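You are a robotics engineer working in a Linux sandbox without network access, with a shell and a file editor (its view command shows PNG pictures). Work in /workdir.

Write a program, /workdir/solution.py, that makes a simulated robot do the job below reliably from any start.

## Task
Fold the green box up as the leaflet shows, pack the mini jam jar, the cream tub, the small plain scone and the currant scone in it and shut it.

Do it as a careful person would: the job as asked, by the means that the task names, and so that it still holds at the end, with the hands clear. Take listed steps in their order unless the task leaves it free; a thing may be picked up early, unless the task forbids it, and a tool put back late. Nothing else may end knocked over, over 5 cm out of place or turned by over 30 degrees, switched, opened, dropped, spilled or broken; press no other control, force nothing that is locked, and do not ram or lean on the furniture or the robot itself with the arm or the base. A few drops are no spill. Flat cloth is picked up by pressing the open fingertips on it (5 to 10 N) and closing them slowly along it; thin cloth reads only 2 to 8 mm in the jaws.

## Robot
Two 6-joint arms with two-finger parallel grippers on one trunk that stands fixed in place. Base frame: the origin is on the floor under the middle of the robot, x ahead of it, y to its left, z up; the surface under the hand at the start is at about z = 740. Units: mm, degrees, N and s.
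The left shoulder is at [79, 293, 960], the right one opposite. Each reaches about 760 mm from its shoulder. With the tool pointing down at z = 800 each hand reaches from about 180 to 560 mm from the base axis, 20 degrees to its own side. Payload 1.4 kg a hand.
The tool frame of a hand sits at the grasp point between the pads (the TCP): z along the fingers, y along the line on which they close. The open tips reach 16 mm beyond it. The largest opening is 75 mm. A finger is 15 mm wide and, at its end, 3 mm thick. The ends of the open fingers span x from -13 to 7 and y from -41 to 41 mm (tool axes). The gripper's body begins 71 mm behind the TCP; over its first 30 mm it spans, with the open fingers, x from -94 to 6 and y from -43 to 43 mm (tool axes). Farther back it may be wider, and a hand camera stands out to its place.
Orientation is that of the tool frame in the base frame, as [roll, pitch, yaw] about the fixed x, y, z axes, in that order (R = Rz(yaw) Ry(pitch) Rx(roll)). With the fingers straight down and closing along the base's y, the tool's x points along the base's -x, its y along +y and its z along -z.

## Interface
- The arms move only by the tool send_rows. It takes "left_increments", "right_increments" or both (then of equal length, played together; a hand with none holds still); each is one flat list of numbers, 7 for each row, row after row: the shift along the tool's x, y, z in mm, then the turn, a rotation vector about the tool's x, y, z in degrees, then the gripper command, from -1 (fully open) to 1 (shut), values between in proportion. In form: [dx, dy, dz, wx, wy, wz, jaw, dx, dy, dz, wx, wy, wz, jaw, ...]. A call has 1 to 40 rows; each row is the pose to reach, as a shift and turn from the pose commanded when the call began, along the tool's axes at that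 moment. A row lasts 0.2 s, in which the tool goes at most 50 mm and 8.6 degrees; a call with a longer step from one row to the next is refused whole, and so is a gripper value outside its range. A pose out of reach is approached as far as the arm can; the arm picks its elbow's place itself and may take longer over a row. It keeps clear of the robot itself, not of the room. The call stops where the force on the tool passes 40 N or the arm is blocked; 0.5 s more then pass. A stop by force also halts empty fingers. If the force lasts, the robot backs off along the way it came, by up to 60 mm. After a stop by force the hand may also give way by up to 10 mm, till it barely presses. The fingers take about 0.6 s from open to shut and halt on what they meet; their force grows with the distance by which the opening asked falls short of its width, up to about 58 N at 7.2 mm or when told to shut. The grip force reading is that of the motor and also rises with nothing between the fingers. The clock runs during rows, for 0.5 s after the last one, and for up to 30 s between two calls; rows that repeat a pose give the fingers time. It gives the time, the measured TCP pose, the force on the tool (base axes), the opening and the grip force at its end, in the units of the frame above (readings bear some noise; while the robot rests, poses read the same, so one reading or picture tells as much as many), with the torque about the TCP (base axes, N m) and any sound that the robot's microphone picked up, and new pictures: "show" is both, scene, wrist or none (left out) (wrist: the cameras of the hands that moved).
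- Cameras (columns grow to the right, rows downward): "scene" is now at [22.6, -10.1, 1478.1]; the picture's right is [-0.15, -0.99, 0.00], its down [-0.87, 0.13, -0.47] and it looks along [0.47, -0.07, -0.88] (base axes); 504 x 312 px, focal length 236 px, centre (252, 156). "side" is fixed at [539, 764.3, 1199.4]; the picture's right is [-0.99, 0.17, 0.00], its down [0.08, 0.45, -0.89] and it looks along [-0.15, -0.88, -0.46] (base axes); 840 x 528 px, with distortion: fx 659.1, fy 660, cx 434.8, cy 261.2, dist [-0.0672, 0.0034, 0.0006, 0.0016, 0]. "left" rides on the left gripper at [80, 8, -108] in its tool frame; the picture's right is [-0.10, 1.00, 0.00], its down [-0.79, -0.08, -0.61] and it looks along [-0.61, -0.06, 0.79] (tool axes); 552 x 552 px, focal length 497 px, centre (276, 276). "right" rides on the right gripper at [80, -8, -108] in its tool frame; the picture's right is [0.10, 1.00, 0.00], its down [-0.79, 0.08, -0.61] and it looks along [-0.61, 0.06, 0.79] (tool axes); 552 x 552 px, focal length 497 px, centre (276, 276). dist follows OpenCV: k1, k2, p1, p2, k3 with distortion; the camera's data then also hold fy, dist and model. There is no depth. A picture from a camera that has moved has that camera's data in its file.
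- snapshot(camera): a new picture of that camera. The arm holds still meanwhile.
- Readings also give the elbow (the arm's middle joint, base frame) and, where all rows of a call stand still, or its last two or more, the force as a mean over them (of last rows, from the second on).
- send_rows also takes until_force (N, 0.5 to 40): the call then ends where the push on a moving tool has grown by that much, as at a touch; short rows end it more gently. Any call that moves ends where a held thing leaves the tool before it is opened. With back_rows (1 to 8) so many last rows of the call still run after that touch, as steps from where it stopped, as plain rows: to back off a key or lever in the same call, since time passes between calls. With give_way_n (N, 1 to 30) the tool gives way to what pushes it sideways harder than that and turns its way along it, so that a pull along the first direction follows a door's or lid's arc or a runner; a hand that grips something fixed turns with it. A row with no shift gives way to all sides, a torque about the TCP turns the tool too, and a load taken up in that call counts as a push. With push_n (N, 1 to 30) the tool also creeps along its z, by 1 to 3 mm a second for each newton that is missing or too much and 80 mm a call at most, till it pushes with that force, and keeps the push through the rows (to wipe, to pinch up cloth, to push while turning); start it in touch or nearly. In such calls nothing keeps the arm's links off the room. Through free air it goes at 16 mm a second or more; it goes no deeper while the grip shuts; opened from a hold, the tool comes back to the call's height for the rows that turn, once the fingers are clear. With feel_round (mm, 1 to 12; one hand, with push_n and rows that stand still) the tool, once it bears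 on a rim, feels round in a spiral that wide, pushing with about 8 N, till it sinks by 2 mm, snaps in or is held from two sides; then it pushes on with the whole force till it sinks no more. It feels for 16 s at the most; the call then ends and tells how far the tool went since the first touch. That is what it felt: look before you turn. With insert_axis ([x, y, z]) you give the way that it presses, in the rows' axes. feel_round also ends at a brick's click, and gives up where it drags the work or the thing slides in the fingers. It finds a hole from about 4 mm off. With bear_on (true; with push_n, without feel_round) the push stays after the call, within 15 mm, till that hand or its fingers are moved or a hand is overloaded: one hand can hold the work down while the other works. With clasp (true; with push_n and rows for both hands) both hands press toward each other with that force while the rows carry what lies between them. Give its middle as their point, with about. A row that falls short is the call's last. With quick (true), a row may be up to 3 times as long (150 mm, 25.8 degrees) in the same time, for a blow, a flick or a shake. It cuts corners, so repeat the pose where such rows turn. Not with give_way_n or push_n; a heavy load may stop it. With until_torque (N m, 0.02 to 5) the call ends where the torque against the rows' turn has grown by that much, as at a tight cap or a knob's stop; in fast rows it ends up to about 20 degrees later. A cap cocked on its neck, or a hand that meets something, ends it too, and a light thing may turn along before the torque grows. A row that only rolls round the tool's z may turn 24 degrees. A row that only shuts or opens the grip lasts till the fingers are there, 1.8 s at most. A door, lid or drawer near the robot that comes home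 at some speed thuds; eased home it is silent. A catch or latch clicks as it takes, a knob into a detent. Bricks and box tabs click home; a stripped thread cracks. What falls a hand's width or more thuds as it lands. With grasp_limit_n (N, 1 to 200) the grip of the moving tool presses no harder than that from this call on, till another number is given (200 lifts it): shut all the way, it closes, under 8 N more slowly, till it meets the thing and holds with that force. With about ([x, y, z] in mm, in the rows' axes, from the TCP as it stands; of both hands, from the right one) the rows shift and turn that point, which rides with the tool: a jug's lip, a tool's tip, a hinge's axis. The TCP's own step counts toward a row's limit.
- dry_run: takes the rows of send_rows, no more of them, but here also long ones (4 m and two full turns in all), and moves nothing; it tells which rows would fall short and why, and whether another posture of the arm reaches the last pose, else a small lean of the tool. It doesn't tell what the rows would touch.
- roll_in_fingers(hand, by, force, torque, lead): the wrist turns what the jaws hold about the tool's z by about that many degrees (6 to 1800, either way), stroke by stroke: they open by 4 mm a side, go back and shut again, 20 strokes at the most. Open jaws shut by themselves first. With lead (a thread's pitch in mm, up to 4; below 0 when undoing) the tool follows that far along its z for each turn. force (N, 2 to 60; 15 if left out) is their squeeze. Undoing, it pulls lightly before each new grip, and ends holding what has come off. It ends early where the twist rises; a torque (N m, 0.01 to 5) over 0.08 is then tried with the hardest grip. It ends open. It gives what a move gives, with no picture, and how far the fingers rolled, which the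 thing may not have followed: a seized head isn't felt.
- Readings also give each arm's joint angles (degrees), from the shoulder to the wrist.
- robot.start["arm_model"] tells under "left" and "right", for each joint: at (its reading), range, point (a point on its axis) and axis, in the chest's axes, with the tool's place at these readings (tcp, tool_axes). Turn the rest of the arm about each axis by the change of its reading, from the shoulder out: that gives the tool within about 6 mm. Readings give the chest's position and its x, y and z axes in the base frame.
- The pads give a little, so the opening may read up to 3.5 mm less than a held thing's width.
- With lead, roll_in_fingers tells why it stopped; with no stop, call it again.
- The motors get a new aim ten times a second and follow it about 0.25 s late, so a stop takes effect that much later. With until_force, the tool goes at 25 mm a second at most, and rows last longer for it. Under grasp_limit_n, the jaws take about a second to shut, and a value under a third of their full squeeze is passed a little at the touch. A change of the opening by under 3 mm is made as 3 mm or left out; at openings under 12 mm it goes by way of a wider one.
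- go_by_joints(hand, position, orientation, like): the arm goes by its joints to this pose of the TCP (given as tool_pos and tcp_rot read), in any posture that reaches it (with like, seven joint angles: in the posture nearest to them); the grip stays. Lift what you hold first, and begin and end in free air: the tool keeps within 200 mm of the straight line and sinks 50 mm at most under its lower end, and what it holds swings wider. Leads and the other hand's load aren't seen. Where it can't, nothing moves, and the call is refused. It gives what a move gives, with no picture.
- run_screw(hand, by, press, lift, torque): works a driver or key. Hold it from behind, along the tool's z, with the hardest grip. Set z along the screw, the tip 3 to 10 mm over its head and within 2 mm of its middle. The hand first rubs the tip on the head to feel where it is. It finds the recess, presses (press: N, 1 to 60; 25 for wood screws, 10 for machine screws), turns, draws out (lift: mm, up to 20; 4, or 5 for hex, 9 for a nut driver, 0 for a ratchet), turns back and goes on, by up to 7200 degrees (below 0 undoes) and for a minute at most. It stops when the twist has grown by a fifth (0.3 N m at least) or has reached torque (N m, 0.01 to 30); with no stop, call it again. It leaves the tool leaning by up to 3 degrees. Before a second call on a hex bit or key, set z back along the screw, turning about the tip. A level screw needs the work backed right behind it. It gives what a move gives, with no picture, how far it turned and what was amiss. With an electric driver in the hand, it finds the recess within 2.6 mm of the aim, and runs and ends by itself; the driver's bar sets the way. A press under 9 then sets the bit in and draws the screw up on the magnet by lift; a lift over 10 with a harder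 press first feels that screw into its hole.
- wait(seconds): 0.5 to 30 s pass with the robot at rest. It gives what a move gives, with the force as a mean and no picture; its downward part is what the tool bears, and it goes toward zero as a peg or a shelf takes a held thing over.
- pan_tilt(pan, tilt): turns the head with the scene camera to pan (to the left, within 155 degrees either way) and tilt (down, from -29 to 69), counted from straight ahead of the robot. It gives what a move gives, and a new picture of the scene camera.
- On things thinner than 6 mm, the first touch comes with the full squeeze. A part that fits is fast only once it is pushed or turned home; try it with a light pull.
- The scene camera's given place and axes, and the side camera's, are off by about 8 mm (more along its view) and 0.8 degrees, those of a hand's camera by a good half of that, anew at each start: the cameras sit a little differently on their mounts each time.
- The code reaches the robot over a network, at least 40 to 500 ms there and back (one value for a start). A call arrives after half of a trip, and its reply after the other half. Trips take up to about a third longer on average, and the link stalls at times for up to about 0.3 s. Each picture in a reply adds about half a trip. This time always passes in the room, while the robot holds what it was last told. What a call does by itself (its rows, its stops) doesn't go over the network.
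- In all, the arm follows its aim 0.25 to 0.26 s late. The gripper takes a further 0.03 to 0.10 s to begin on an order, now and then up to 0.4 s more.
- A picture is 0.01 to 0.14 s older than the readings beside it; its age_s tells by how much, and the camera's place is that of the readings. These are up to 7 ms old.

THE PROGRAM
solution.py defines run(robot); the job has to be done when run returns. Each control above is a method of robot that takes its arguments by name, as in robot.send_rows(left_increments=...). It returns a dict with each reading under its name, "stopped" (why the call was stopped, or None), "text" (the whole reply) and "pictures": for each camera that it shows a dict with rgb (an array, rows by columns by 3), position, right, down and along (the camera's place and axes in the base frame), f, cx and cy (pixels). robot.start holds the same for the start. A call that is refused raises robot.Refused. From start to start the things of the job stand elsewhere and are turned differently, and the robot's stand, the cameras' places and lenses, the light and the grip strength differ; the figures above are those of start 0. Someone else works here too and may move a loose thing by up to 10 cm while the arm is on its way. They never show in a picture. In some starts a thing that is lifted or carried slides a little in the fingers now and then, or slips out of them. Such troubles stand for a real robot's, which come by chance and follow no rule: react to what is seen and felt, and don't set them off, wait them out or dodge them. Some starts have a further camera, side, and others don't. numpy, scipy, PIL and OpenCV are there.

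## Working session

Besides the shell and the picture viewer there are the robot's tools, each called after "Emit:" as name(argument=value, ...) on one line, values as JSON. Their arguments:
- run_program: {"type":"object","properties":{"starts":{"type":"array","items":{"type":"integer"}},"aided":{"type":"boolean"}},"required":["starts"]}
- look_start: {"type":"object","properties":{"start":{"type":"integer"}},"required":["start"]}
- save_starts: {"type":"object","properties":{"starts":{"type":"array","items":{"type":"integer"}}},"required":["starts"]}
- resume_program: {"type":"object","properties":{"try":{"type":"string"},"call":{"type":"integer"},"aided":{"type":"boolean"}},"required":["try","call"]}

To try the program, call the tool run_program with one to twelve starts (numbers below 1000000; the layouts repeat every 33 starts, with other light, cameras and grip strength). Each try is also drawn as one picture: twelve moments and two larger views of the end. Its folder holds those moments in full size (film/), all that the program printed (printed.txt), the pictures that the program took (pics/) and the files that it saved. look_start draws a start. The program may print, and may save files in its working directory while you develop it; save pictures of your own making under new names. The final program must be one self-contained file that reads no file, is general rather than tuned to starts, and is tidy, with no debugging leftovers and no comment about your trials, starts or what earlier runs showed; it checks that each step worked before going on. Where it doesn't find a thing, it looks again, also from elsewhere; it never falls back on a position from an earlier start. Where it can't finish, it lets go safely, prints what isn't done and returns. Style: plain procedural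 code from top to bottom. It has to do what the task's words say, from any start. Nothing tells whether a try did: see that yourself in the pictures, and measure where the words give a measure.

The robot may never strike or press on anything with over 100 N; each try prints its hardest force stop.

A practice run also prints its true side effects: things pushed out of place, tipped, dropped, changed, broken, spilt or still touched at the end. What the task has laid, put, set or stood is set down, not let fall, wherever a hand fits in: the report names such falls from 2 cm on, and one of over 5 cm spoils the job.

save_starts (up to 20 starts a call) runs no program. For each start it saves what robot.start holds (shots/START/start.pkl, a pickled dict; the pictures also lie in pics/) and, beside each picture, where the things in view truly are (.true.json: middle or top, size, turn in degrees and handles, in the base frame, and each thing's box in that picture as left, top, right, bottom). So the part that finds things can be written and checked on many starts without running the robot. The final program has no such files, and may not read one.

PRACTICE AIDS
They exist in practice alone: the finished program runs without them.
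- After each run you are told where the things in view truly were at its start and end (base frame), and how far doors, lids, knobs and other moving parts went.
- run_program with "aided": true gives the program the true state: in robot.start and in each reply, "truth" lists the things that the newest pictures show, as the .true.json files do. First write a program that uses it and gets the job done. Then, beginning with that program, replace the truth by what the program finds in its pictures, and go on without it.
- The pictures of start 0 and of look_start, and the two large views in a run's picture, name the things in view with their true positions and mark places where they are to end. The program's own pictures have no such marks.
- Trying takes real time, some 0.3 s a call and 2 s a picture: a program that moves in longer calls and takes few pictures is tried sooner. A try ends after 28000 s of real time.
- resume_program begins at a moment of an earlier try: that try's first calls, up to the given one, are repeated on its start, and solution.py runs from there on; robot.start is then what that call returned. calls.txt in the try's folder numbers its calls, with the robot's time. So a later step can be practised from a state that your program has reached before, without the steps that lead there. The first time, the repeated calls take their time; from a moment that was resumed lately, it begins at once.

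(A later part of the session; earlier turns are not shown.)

View /workdir/view/a.png

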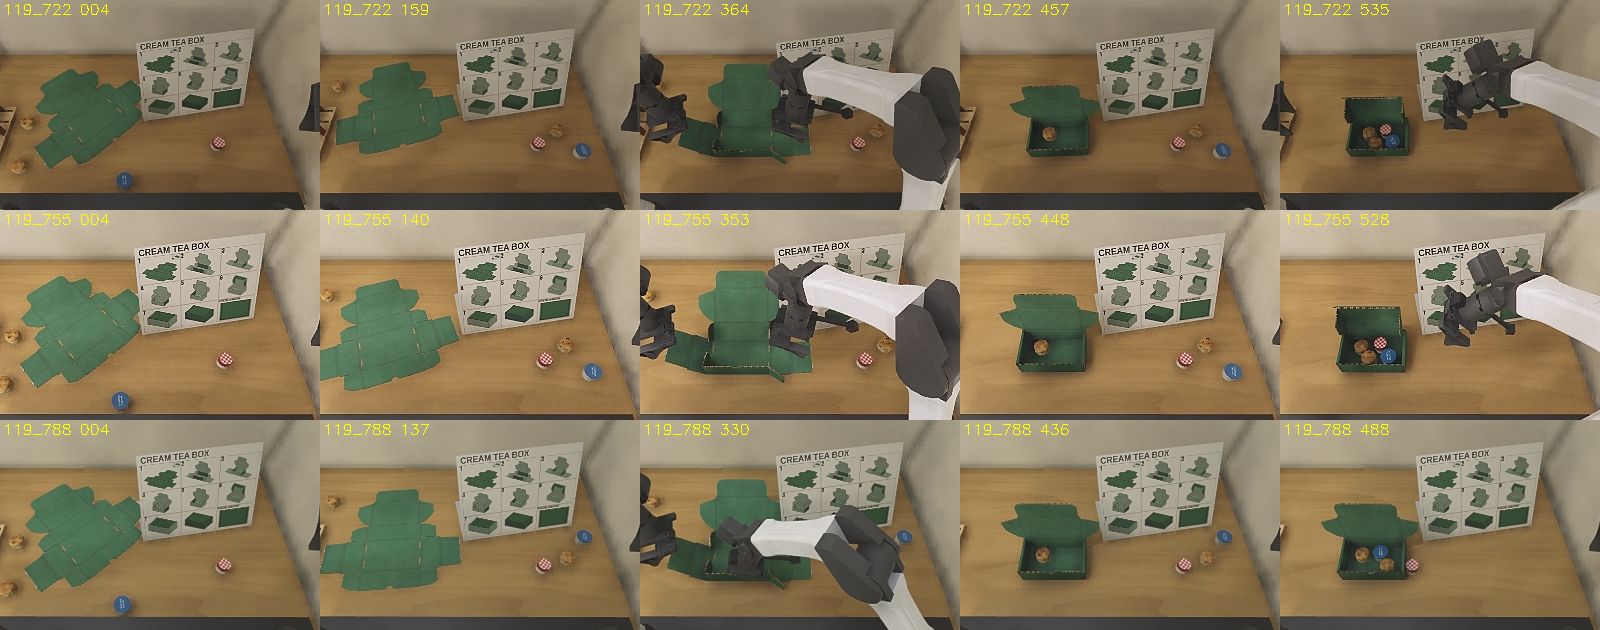

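```bash
cd /workdir && wc -l src/*.py && cat src/a_base.py src/b_model.py src/c_move.py
```

```text
    55 src/a_base.py
   243 src/b_model.py
   267 src/c_move.py
   251 src/d_see.py
   128 src/e_find.py
   509 src/f_carry.py
   522 src/g_fold.py
   289 src/h_shut.py
  2264 total
"""Fold the flat mailer box, pack the four cream-tea things in it and shut it.

Lengths are in mm and angles in degrees. The work is done in the table frame: x to the robot's
right, y ahead of it, z up from the table top. The box frame has its origin in the middle of the
box's floor, x toward its right side wall and y toward its lid.
"""
import re
from types import SimpleNamespace

import cv2
import numpy as np
from scipy import ndimage
from scipy.optimize import lsq_linear
from scipy.spatial.transform import Rotation

HANDS = ("left", "right")
SIDE = {"left": -1, "right": 1}
OTHER = {"left": "right", "right": "left"}
TABLE_AXES = np.array([[0.0, -1, 0], [1, 0, 0], [0, 0, 1]])
TABLE_ORIGIN = np.array([0.0, 0, 740])
X, Y, Z = np.eye(3)

S = SimpleNamespace()


class Failed(Exception):
    """A step could not be done."""


def turn(vector):
    """Rotation matrix of a rotation vector."""
    return cv2.Rodrigues(np.radians(np.array(vector, float)))[0]


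def turn_vector(matrix):
    return Rotation.from_matrix(matrix).as_rotvec(degrees=True)


def turned(point, angle):
    """A point of the plane, turned about the origin."""
    return np.asarray(point, float) @ turn(Z * angle)[:2, :2].T


def sin(angle):
    return np.sin(np.radians(angle))


def cos(angle):
    return np.cos(np.radians(angle))


def wrap(angle):
    return (angle + 180) % 360 - 180


# ---------------------------------------------------------------- the blank

CARD = 3.0
WALL_Y, WALL_HIGH, LID_Y, TUCK_Y = 61.5, 65.8, 127.3, 247.5
EAR_X, SIDE_X, TOP_X, INNER_X, EDGE_X, WING_X = 99.6, 103.3, 169.3, 176.0, 237.9, 91.3


def mirrored(outline, x=-1, y=1):
    return [(x * a, y * b) for a, b in reversed(outline)]


def whole(half, x=-1, y=1):
    return half + mirrored(half, x, y)


def make_panels():
    """Name -> parent, a point and the axis of its crease, and its outline on the flat blank."""
    ear = [(EAR_X, 64.2), (151, 64.2), (155.4, 68), (155.4, 110), (128, 123.3), (EAR_X, 125)]
    wing = [(WING_X, 129.5), (105, 133), (117, 140.3), (132, 156), (147.4, 181), (147.4, 221),
            (WING_X, 240)]
    tuck = [(87, TUCK_Y), (87, 288), (84, 297.5), (77, 304.5), (67, 307.8)]
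    front = [(0, -117), (7, -119), (10.5, -127), (EAR_X, -127), (EAR_X, -WALL_Y)]
    panels = {
        "floor": (None, (0, WALL_Y), -X, whole([(SIDE_X, -WALL_Y), (SIDE_X, WALL_Y)])),
        "front": ("floor", (0, -WALL_Y), -X, front + mirrored(front[1:])),
        "back": ("floor", (0, WALL_Y), X, whole([(EAR_X, WALL_Y), (EAR_X, LID_Y)])),
        "lid": ("back", (0, LID_Y), X, whole([(WING_X, LID_Y), (WING_X, TUCK_Y)])),
        "tuck": ("lid", (0, TUCK_Y), X, whole(tuck)),
    }
    for hand, s in SIDE.items():
        for name, parent, x, outline in (
                ("outer", "floor", SIDE_X, whole([(SIDE_X, -62.5), (TOP_X, -62.5)], 1, -1)),
                ("top", hand + " outer", TOP_X, whole([(TOP_X, -59), (INNER_X, -58.7)], 1, -1)),
                ("inner", hand + " top", INNER_X, whole([(INNER_X, -58.7), (EDGE_X, -55.8)], 1, -1)),
                ("front ear", "front", EAR_X, mirrored(ear, 1, -1)),
                ("back ear", "back", EAR_X, ear),
                ("wing", "lid", WING_X, wing)):
            panels[f"{hand} {name}"] = (parent, (s * x, 0), -s * Y,
                                        outline if s > 0 else mirrored(outline))
    return panels


PANELS = make_panels()
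NAMES = list(PANELS)
SLOTS = [[(x, y), (x, y + 25.5), (x + 5.5, y + 25.5), (x + 5.5, y)]
         for x in (-98.5, 93) for y in (-45, 19.5)]


def make_blank_map():
    """Picture of the flat blank, 2 pixels a mm, that holds each panel's number plus one."""
    image = np.zeros((1300, 1300), np.uint8)
    shapes = [(k + 1, PANELS[name][3]) for k, name in enumerate(NAMES)] + [(0, s) for s in SLOTS]
    for value, outline in shapes:
        cv2.fillPoly(image, [np.int32((np.array(outline) + 325) * 16)], value, shift=3)
    return image


BLANK_MAP = make_blank_map()


def panel_at(points):
    """Number of the panel at each point of the flat blank, -1 where there is none."""
    cell = np.clip(np.round((points[..., :2] + 325) * 2), 0, 1299).astype(int)
    return BLANK_MAP[cell[..., 1], cell[..., 0]].astype(int) - 1


def make_edges():
    """Points along all panels' edges: panel, place, outward normal, and whether the edge is cut."""
    shapes = [(k, PANELS[name][3]) for k, name in enumerate(NAMES)] + [(0, s) for s in SLOTS]
    rows = []
    for k, outline in shapes:
        corners = np.array(outline, float)
        for a, b in zip(corners, np.roll(corners, -1, 0)):
            length = np.linalg.norm(b - a)
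            count = int(length / 4.5)
            normal = np.array([b[1] - a[1], a[0] - b[0]]) / length
            rows += [(k, *(a + (b - a) * (i + 0.5) / count), 0, *normal, 0) for i in range(count)]
    rows = np.array(rows)
    rows = rows[(abs(rows[:, 1]) < EDGE_X - 0.5) | (abs(abs(rows[:, 2]) - 32) > 12)]
    cut = panel_at(rows[:, 1:4] + rows[:, 4:7]) < 0
    return rows[:, 0].astype(int), rows[:, 1:4], rows[:, 4:7], cut


EDGE_PANEL, EDGE_POINT, EDGE_NORMAL, EDGE_CUT = make_edges()

# The estimate is one vector: each arm's errors, the head camera's, the box's place, its creases.
# The floor's "crease" is its tilt against the table: the blank can rock back on its lid.
ARM = {"left": 0, "right": 32}
HEAD = slice(64, 70)
BOX = slice(70, 73)
CREASE = {name: 73 + k for k, name in enumerate(NAMES)}
SIZE = 73 + len(NAMES)


def panel_frames(x):
    """Rotation and shift that take each panel's middle plane from the flat blank to the table."""
    frames = {None: (turn(Z * x[BOX][2]), np.array([*x[BOX][:2], CARD / 2]))}
    for name in NAMES:
        parent, point, axis, _ = PANELS[name]
        point = np.array([*point, 0.0])
        rotation, shift = frames[parent]
        fold = turn(axis * x[CREASE[name]])
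        frames[name] = (rotation @ fold, shift + rotation @ (point - fold @ point))
    return np.array([frames[name][0] for name in NAMES]), np.array([frames[name][1] for name in NAMES])


def carries(name, child):
    """Whether folding the crease of one panel moves the other."""
    return child is not None and (name == child or carries(name, PANELS[child][0]))


CARRIED = {name: np.array([carries(name, child) for child in NAMES]) for name in CREASE}


def crease(name):
    return S.x[CREASE[name]]


def expect(index, value=None, spread=0.0, afresh=False):
    """Tell the estimate that some of its entries may have changed."""
    index = np.atleast_1d(np.arange(SIZE)[index])
    if afresh:
        S.cov[index] = 0
        S.cov[:, index] = 0
    if value is not None:
        S.x[index] = value
    S.cov[index, index] += np.square(spread)


def expect_crease(name, angle, spread):
    expect(CREASE[name], angle, spread, afresh=True)


# ---------------------------------------------------------------- the arms

JOINTS = [0, 1, 3, 4, 5, 6]
STIFFNESS = np.array([80, 80, 80, 10, 10, 10]) * 1000.0
FRICTION_LAG = np.array([0.27, 0.7, 0.57, 0.42, 0.47, 0.42])
SERVO_BIAS = np.array([0, 0, -0.2, 0.05, 0, 0])
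BACKLASH = np.array([0.17, 0.05, 0.03, 0.07, 0.04, 0.06])
# Spread of an arm's errors: joint zeros, the six links, the stand's tilt, the camera's mount.
ARM_SPREAD = np.r_[0.8, 0.8, 0.8, 2.2, 1.8, 3, [6] * 3, [2] * 15, 0.4, 0.4, 3.5, 2, 5, [0.3] * 3]
STRAIGHTEST_ELBOW = 22
PLATFORM_Y, PLATFORM_HIGH = 160, 125
FINGERS_DOWN = np.array([[0.0, -1, 0], [-1, 0, 0], [0, 0, -1]])


def read_pose(hand):
    place = TABLE_AXES @ (np.array(S.reply[hand + "_tool_pos"]) - TABLE_ORIGIN)
    axes = Rotation.from_euler("xyz", S.reply[hand + "_tcp_rot"], degrees=True).as_matrix()
    return place, TABLE_AXES @ axes


def make_arm(hand):
    model = S.reply["arm_model"][hand]
    chest = np.array(S.reply["chest position"]) - TABLE_ORIGIN
    axes = np.array(model["axis"])[JOINTS] @ TABLE_AXES.T
    points = (np.r_[np.array(model["point"])[JOINTS], [model["tcp"]]] + chest) @ TABLE_AXES.T
    limits = np.array(model["range"])[JOINTS]
    limits[2, 0] = STRAIGHTEST_ELBOW
    return SimpleNamespace(
        zero=np.array(model["at"])[JOINTS], limits=limits,
        axes=axes / np.linalg.norm(axes, axis=1)[:, None], links=np.diff(points, axis=0, prepend=0),
        tool=Rotation.from_matrix(TABLE_AXES @ np.array(model["tool_axes"]).T).as_matrix(),
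        way=np.zeros(6), mount=None, sightings=[], mounted=False, unsure=False)


def chain(hand, joints, errors=np.zeros(32)):
    """The tool's place and axes at these joint angles, and each joint's point, axis and frame."""
    arm = S.arm[hand]
    frame, place = turn([*errors[24:26], 0]), arm.links[0] + errors[6:9]
    points, axes, frames = [], [], []
    for i in range(6):
        points.append(place)
        axes.append(frame @ arm.axes[i])
        frame = frame @ turn(arm.axes[i] * (joints[i] + errors[i] - arm.zero[i]))
        frames.append(frame)
        place = place + frame @ (arm.links[i + 1] + (errors[9 + 3 * i:12 + 3 * i] if i < 5 else 0))
    return place, frame @ arm.tool, np.array(points), np.array(axes), frames


def arm_errors(hand, x=None):
    return (S.x if x is None else x)[ARM[hand]:ARM[hand] + 32]


def joint_margin(hand, joints):
    limits = S.arm[hand].limits
    return min((joints - limits[:, 0]).min(), (limits[:, 1] - joints).min())


def solve_joints(hand, place, axes, joints, errors=np.zeros(32)):
    """Joint angles for a tool pose, and how far the nearest one is from its limit."""
    for _ in range(40):
        got_place, got_axes, points, joint_axes, _ = chain(hand, joints, errors)
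        miss = np.r_[place - got_place, 3.5 * turn_vector(axes @ got_axes.T)]
        if abs(miss).max() < 0.1:
            return joints, joint_margin(hand, joints)
        slope = np.r_[np.radians(np.cross(joint_axes, got_place - points)).T, 3.5 * joint_axes.T]
        step = np.linalg.solve(slope.T @ slope + 0.005 * np.eye(6), slope.T @ miss)
        joints = joints + step * min(1, 20 / abs(step).max())
    return joints, -99.0


def read_joints(hand):
    rough = np.array(S.reply[hand + "_joint angles"])[JOINTS]
    return solve_joints(hand, *read_pose(hand), rough)[0]


def link_angles(hand):
    return read_joints(hand) - BACKLASH * S.arm[hand].way


def true_pose(hand):
    return chain(hand, link_angles(hand), arm_errors(hand))[:2]


def body_spheres(hand, joints, gap):
    """The gripper, its camera, the wrist and the forearm as rows of centre and radius."""
    place, axes, points, _, _ = chain(hand, joints, arm_errors(hand))
    rods = [((-43, 0, -95), (-43, 0, -175), 31), ((-10, 0, -112), (70, 0, -112), 10),
            ((87, 0, -112), (87, 0, -112), 24)]
    for s in (-1, 1):
        y = s * gap / 2
        rods += [((2, y + s * 2, 11), (0, y + s * 5, -12), 6),
                 ((-4, y + s * 9, -26), (-4, y + s * 12, -50), 12),
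                 ((-12, y + s * 4, -2), (-42, y + s * 8, -33), 7),
                 ((-28, y + s * 11, -45), (-84, y + s * 11, -58), 12),
                 ((-10, s * 22, -72), (-80, s * 22, -72), 20)]
    rods = [(place + axes @ a, place + axes @ b, r) for a, b, r in rods]
    wrist = place + axes @ (-43, 0, -168)
    housing = wrist + (points[4] - wrist) * 72 / np.linalg.norm(points[4] - wrist)
    rods += [(wrist, housing, 32), (housing, points[3], 34), (points[3], points[2], 36),
             (points[2], points[1], 36)]
    return np.array([(*c, r) for a, b, r in rods
                     for c in np.linspace(a, b, int(np.linalg.norm(b - a) / r) + 2)])


def platform_room(spheres):
    """How far a hand and its forearm are from the platform that the robot stands on."""
    beyond = np.maximum(spheres[:-7, 1:3] - (PLATFORM_Y, PLATFORM_HIGH), 0)
    return (np.linalg.norm(beyond, axis=1) - spheres[:-7, 3]).min()


# ---------------------------------------------------------------- moving

def pose(x, y, z, yaw=0, lean=(0, 0), gap=0, finger=0, push=(0, 0, 0), bear=0):
    """A hand's pose. At yaw 0 its camera is toward the robot and its jaws close along x; lean tips
    its body toward x and y. The place is that of the middle between the fingertips, or with finger
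    1 or -1 that of the inner edge of the fingertip that is on the right or left at yaw 0.
    push is the force in N with which that point is to bear on what it meets there, or with bear the
    point that lies so far up the fingers."""
    return np.array([x, y, z, yaw, *lean, gap, finger, *push, bear], float)


def pose_of(point, axes, gap=0, finger=0, push=(0, 0, 0), bear=0):
    """The pose with the tool's axes as given."""
    up = -axes[:, 2]
    lean = up[:2] * np.degrees(np.arccos(min(up[2], 1))) / max(np.linalg.norm(up[:2]), 1e-9)
    level = turn([lean[1], -lean[0], 0]) @ axes
    yaw = np.degrees(np.arctan2(level[0, 0], -level[1, 0]))
    return pose(*point, yaw, lean, gap, finger, push, bear)


def changed(p, shift=(0, 0, 0), z=None, gap=None, push=(0, 0, 0)):
    p = p.copy()
    p[:3] += shift
    p[8:11] = push
    p[2], p[6] = p[2] if z is None else z, p[6] if gap is None else gap
    return p


def on_box(p):
    """A pose given in the box frame, in the table frame."""
    x, y, yaw = S.x[BOX]
    return np.r_[turned(p[:2], yaw) + (x, y), p[2], p[3] + yaw, turned(p[4:6], yaw), p[6:8],
                 turned(p[8:10], yaw), p[10:]]


def to_box(point):
    return np.r_[turned(point[:2] - S.x[BOX][:2], -S.x[BOX][2]), point[2:3]]


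def tip_offset(p):
    return np.array([2, -p[7] * p[6] / 2, 16])


def tool_pose(p):
    axes = turn([-p[5], p[4], 0]) @ turn(Z * p[3]) @ FINGERS_DOWN
    return p[:3] - axes @ tip_offset(p), axes


def tip(hand):
    """Where the point of the hand that its last pose named has truly got to."""
    place, axes = true_pose(hand)
    return place + axes @ tip_offset(S.arm[hand].goal)


def joints_for(hand, p, near=None):
    if near is None:
        out = p[:2] - S.arm[hand].links[0][:2]
        heading = -SIDE[hand] * np.degrees(np.arctan2(out[0], out[1]))
        near = np.array([heading, 30, 90, 60, 90, 0.0])
        near[5] = heading - SIDE[hand] * p[3]
    return solve_joints(hand, *tool_pose(p), near, arm_errors(hand))


def nearest_joints(hand, p, near):
    """Joint angles for a pose. Where their limits do not allow it, the tool's turn gives way."""
    joints, margin = joints_for(hand, p, near)
    if margin > 3:
        return joints
    low, high = S.arm[hand].limits.T + [[3], [-3]]
    joints, axes = np.clip(near, low, high), tool_pose(p)[1]
    for _ in range(30):
        place, got_axes, points, joint_axes, _ = chain(hand, joints, arm_errors(hand))
        place = place + got_axes @ tip_offset(p)
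        miss = np.r_[p[:3] - place, 0.3 * turn_vector(axes @ got_axes.T), np.zeros(6)]
        slope = np.r_[np.radians(np.cross(joint_axes, place - points)).T, 0.3 * joint_axes.T, 0.1 * np.eye(6)]
        step = lsq_linear(slope, miss, (np.maximum(low - joints, -10), np.minimum(high - joints, 10)), "bvls").x
        joints = joints + step
        if abs(step).max() < 0.03:
            break
    note_bend(hand, p, miss)  #DEV
    if np.linalg.norm(miss[:3]) > 6:
        raise Failed(f"the {hand} hand does not reach {p[:3].round()}")
    return joints


def reaches(hand, *poses, margin=4):
    return all(joints_for(hand, p)[1] > margin for p in poses)


def hand_spheres(hand, p):
    return body_spheres(hand, joints_for(hand, p)[0], p[6])


def hands_apart(left, right):
    """How near the two arms come to each other in these poses."""
    a, b = hand_spheres("left", left), hand_spheres("right", right)
    return (np.linalg.norm(a[:, None, :3] - b[:, :3], axis=2) - a[:, 3:] - b[:, 3]).min()


def call(name, **arguments):
    reply = getattr(S.robot, name)(**arguments)
    S.calls += 1  #DEV
    note_truth(reply)  #DEV
    if "left_tool_pos" in reply:
        S.reply = reply
    return reply


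def jump(hand, p):
    """Go by the joints through free air. This also fixes the pose that later rows start from."""
    arm = S.arm[hand]
    joints = joints_for(hand, p)[0]
    place, axes = chain(hand, joints)[:2]
    angles = Rotation.from_matrix(TABLE_AXES.T @ axes).as_euler("xyz", degrees=True)
    call("go_by_joints", hand=hand, position=(TABLE_AXES.T @ place + TABLE_ORIGIN).tolist(),
         orientation=angles.tolist(), like=np.insert(joints, 2, 0).tolist())
    arm.way = np.sign(joints - arm.joints)
    arm.command, arm.joints, arm.goal, arm.unsure = (place, axes), joints, changed(p, gap=arm.goal[6]), False


def plan_rows(hand, poses, step, spin):
    """Rows along straight lines through the poses, led so as to make up for the joints' friction.
    Fast ones slow down at the end, or the soft arm would swing."""
    arm = S.arm[hand]
    here, joints, way, rows = arm.goal, arm.joints, arm.way, []
    for number, there in enumerate(poses):
        (a, a_axes), (b, b_axes) = tool_pose(here), tool_pose(there)
        swing = np.linalg.norm(turn_vector(b_axes @ a_axes.T))
        length = np.linalg.norm(b - a) + 2.5 * np.linalg.norm(there[8:11] - here[8:11])
        count = int(max(length / step, max(swing, abs(there[3] - here[3])) / spin)) + 1
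        slowing = number == len(poses) - 1 and length > 30 and step > 19
        for share in 1 - np.linspace(1, 0, count * (1 + slowing) + 1)[1:] ** (1 + slowing):
            p = here + (there - here) * share
            solved = nearest_joints(hand, p, joints)
            points, axes = chain(hand, solved, arm_errors(hand))[2:4]
            levers = p[:3] - p[11] * tool_pose(p)[1][:, 2] - points
            solved = solved + np.degrees(np.cross(axes, levers) @ p[8:11] / STIFFNESS)
            solved = np.clip(solved, arm.limits[:, 0] + 1.5, arm.limits[:, 1] - 1.5)
            way, joints = np.clip(way + (solved - joints) / 0.1, -1, 1), solved
            command = chain(hand, joints + SERVO_BIAS + (FRICTION_LAG + BACKLASH) * way)[:2]
            last = rows[-1][0] if rows else arm.command
            shift, swing = command[0] - last[0], turn_vector(command[1] @ last[1].T)
            parts = int(max(np.linalg.norm(shift) / 49, np.linalg.norm(swing) / 8.5)) + 1
            rows += [((last[0] + shift * i / parts, turn(swing * i / parts) @ last[1]), p, joints, way, number)
                     for i in range(1, parts + 1)]
        here = there
        note_room(hand, there)  #DEV
    return rows


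def move_both(paths, step=30, spin=6, again=True, **options):
    """Play a path for each named hand. If a bump stops the robot, go on once more, slowly.
    Returns whether the paths were played to their ends; if not, S.to_go has the rest of them."""
    plans = {hand: plan_rows(hand, poses, step, spin) for hand, poses in paths.items()}
    total, to_go = max(map(len, plans.values())), {}
    for first in range(0, total, 40):
        arguments = {}
        for hand, rows in plans.items():
            arm, numbers = S.arm[hand], []
            place, axes = arm.command
            for k in range(first, min(first + 40, total)):
                arm.command, arm.goal, arm.joints, arm.way, _ = rows[min(k, len(rows) - 1)]
                numbers += [*(arm.command[0] - place) @ axes, *turn_vector(axes.T @ arm.command[1]),
                            np.clip(1 - arm.goal[6] / 37.5, -1, 1)]
            arguments[hand + "_increments"] = [float(n) for n in numbers]
        reply = call("send_rows", **arguments, **options)
        early = re.search(r"(stopped in|as far as the arm can:) row (\d+)", reply["text"])
        if early or reply["stopped"]:
            log("STOP", where(), reply["stopped"], [l for l in reply["text"].split("\n") if "short" in l])  #DEV
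            for hand, rows in plans.items():
                arm, row = S.arm[hand], rows[min(first + int(early[2]) if early else total, len(rows)) - 1]
                arm.command, arm.goal, arm.joints, arm.way, number = row
                arm.unsure, to_go[hand] = True, paths[hand][number:]
            if reply["stopped"]:
                recover(plans)
            S.to_go = to_go
            return bool(reply["stopped"]) and again and move_both(to_go, step / 2, spin, False, **options)
    note_move(plans)  #DEV
    return True


def recover(moving):
    """A stop makes both arms forget what they were told. A hand that held still takes up its push again."""
    goals = {hand: here(hand) for hand in HANDS}
    for hand in HANDS:
        take_stock(hand)
        S.arm[hand].unsure = True
    for hand, p in goals.items():
        if hand not in moving and p[8:11].any():
            move(hand, p, step=8, again=False)


def move(hand, *poses, **options):
    return move_both({hand: poses}, **options)


def give(hand):
    """The matrix of how many mm the point of the hand yields for each newton."""
    points, axes = chain(hand, S.arm[hand].joints)[2:4]
    levers = np.cross(axes, here(hand)[:3] - points)
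    return levers.T @ (levers / STIFFNESS[:, None])


def steer(hand, poses, most=4):
    """Go through poses against a load, adding to their push what it takes to get there.
    Returns False where something holds the hand back."""
    extra = np.zeros(3)
    for p in poses:
        for _ in range(3):
            move(hand, changed(p, push=p[8:11] + extra), step=8)
            lag = p[:3] - tip(hand)
            state(hand, (p[8:11].round(1), extra.round(1))); peek("", hand)  #DEV
            extra = np.clip(extra + 0.6 * np.linalg.solve(give(hand) + np.eye(3), lag), -most, most)
            if np.linalg.norm(lag) < 4.5:
                break
        if np.linalg.norm(lag) > 21:
            return False
    return True


def sweep(hand, pose_at, angle, end, force, most, rise=0.05, stride=13):
    """Push a panel round from one angle to another. The arm is soft, so it is told both the place
    and the push, which grows by the rise for each degree and by what the hand still lags.
    Returns the angle reached and the last push."""
    for _ in range(int((end - angle) / stride) + 6):
        goal = min(angle + stride, end)
        p, way = pose_at(goal), (pose_at(goal + 0.5) - pose_at(goal - 0.5))[:3]
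        pace = np.linalg.norm(way)
        way, force = way / pace, min(force + rise * (goal - angle), most)
        if not move(hand, changed(p, push=p[8:11] + way * force), step=14):
            break
        lag = (p[:3] - tip(hand)) @ way
        log("sweep", round(goal), "lag", round(lag, 1), "force", round(force, 1), to_box(tip(hand)))  #DEV
        angle = goal - lag / pace
        if angle > end - 3 or (goal, force) == (end, most):
            break
        force = np.clip(force + 0.7 * lag / (way @ give(hand) @ way), 0, most)
    return angle, force


def take_stock(hand):
    """Take the pose that the arm reads for the one it was last told."""
    arm = S.arm[hand]
    place, axes = true_pose(hand)
    arm.goal = pose_of(place + axes @ tip_offset(arm.goal), axes, *arm.goal[6:8])
    arm.command, arm.joints = read_pose(hand), read_joints(hand)


def here(hand):
    return S.arm[hand].goal.copy()


def set_up(robot):
    S.robot, S.reply = robot, robot.start
    S.calls = 0  #DEV
    S.x = np.zeros(SIZE)
    S.cov = np.diag(np.r_[ARM_SPREAD, ARM_SPREAD, [8] * 3, [0.8] * 3, np.zeros(SIZE - 70)] ** 2)
    S.arm = {hand: make_arm(hand) for hand in HANDS}
    S.things, S.packed, S.held = {}, [], None
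    for hand, arm in S.arm.items():
        arm.goal = pose(0, 0, 0, gap=75)
        take_stock(hand)
        place, axes = read_pose(hand)
        eye, view = given_camera(S.reply["pictures"][hand])
        arm.mount = ((eye - place) @ axes, axes.T @ view)
```

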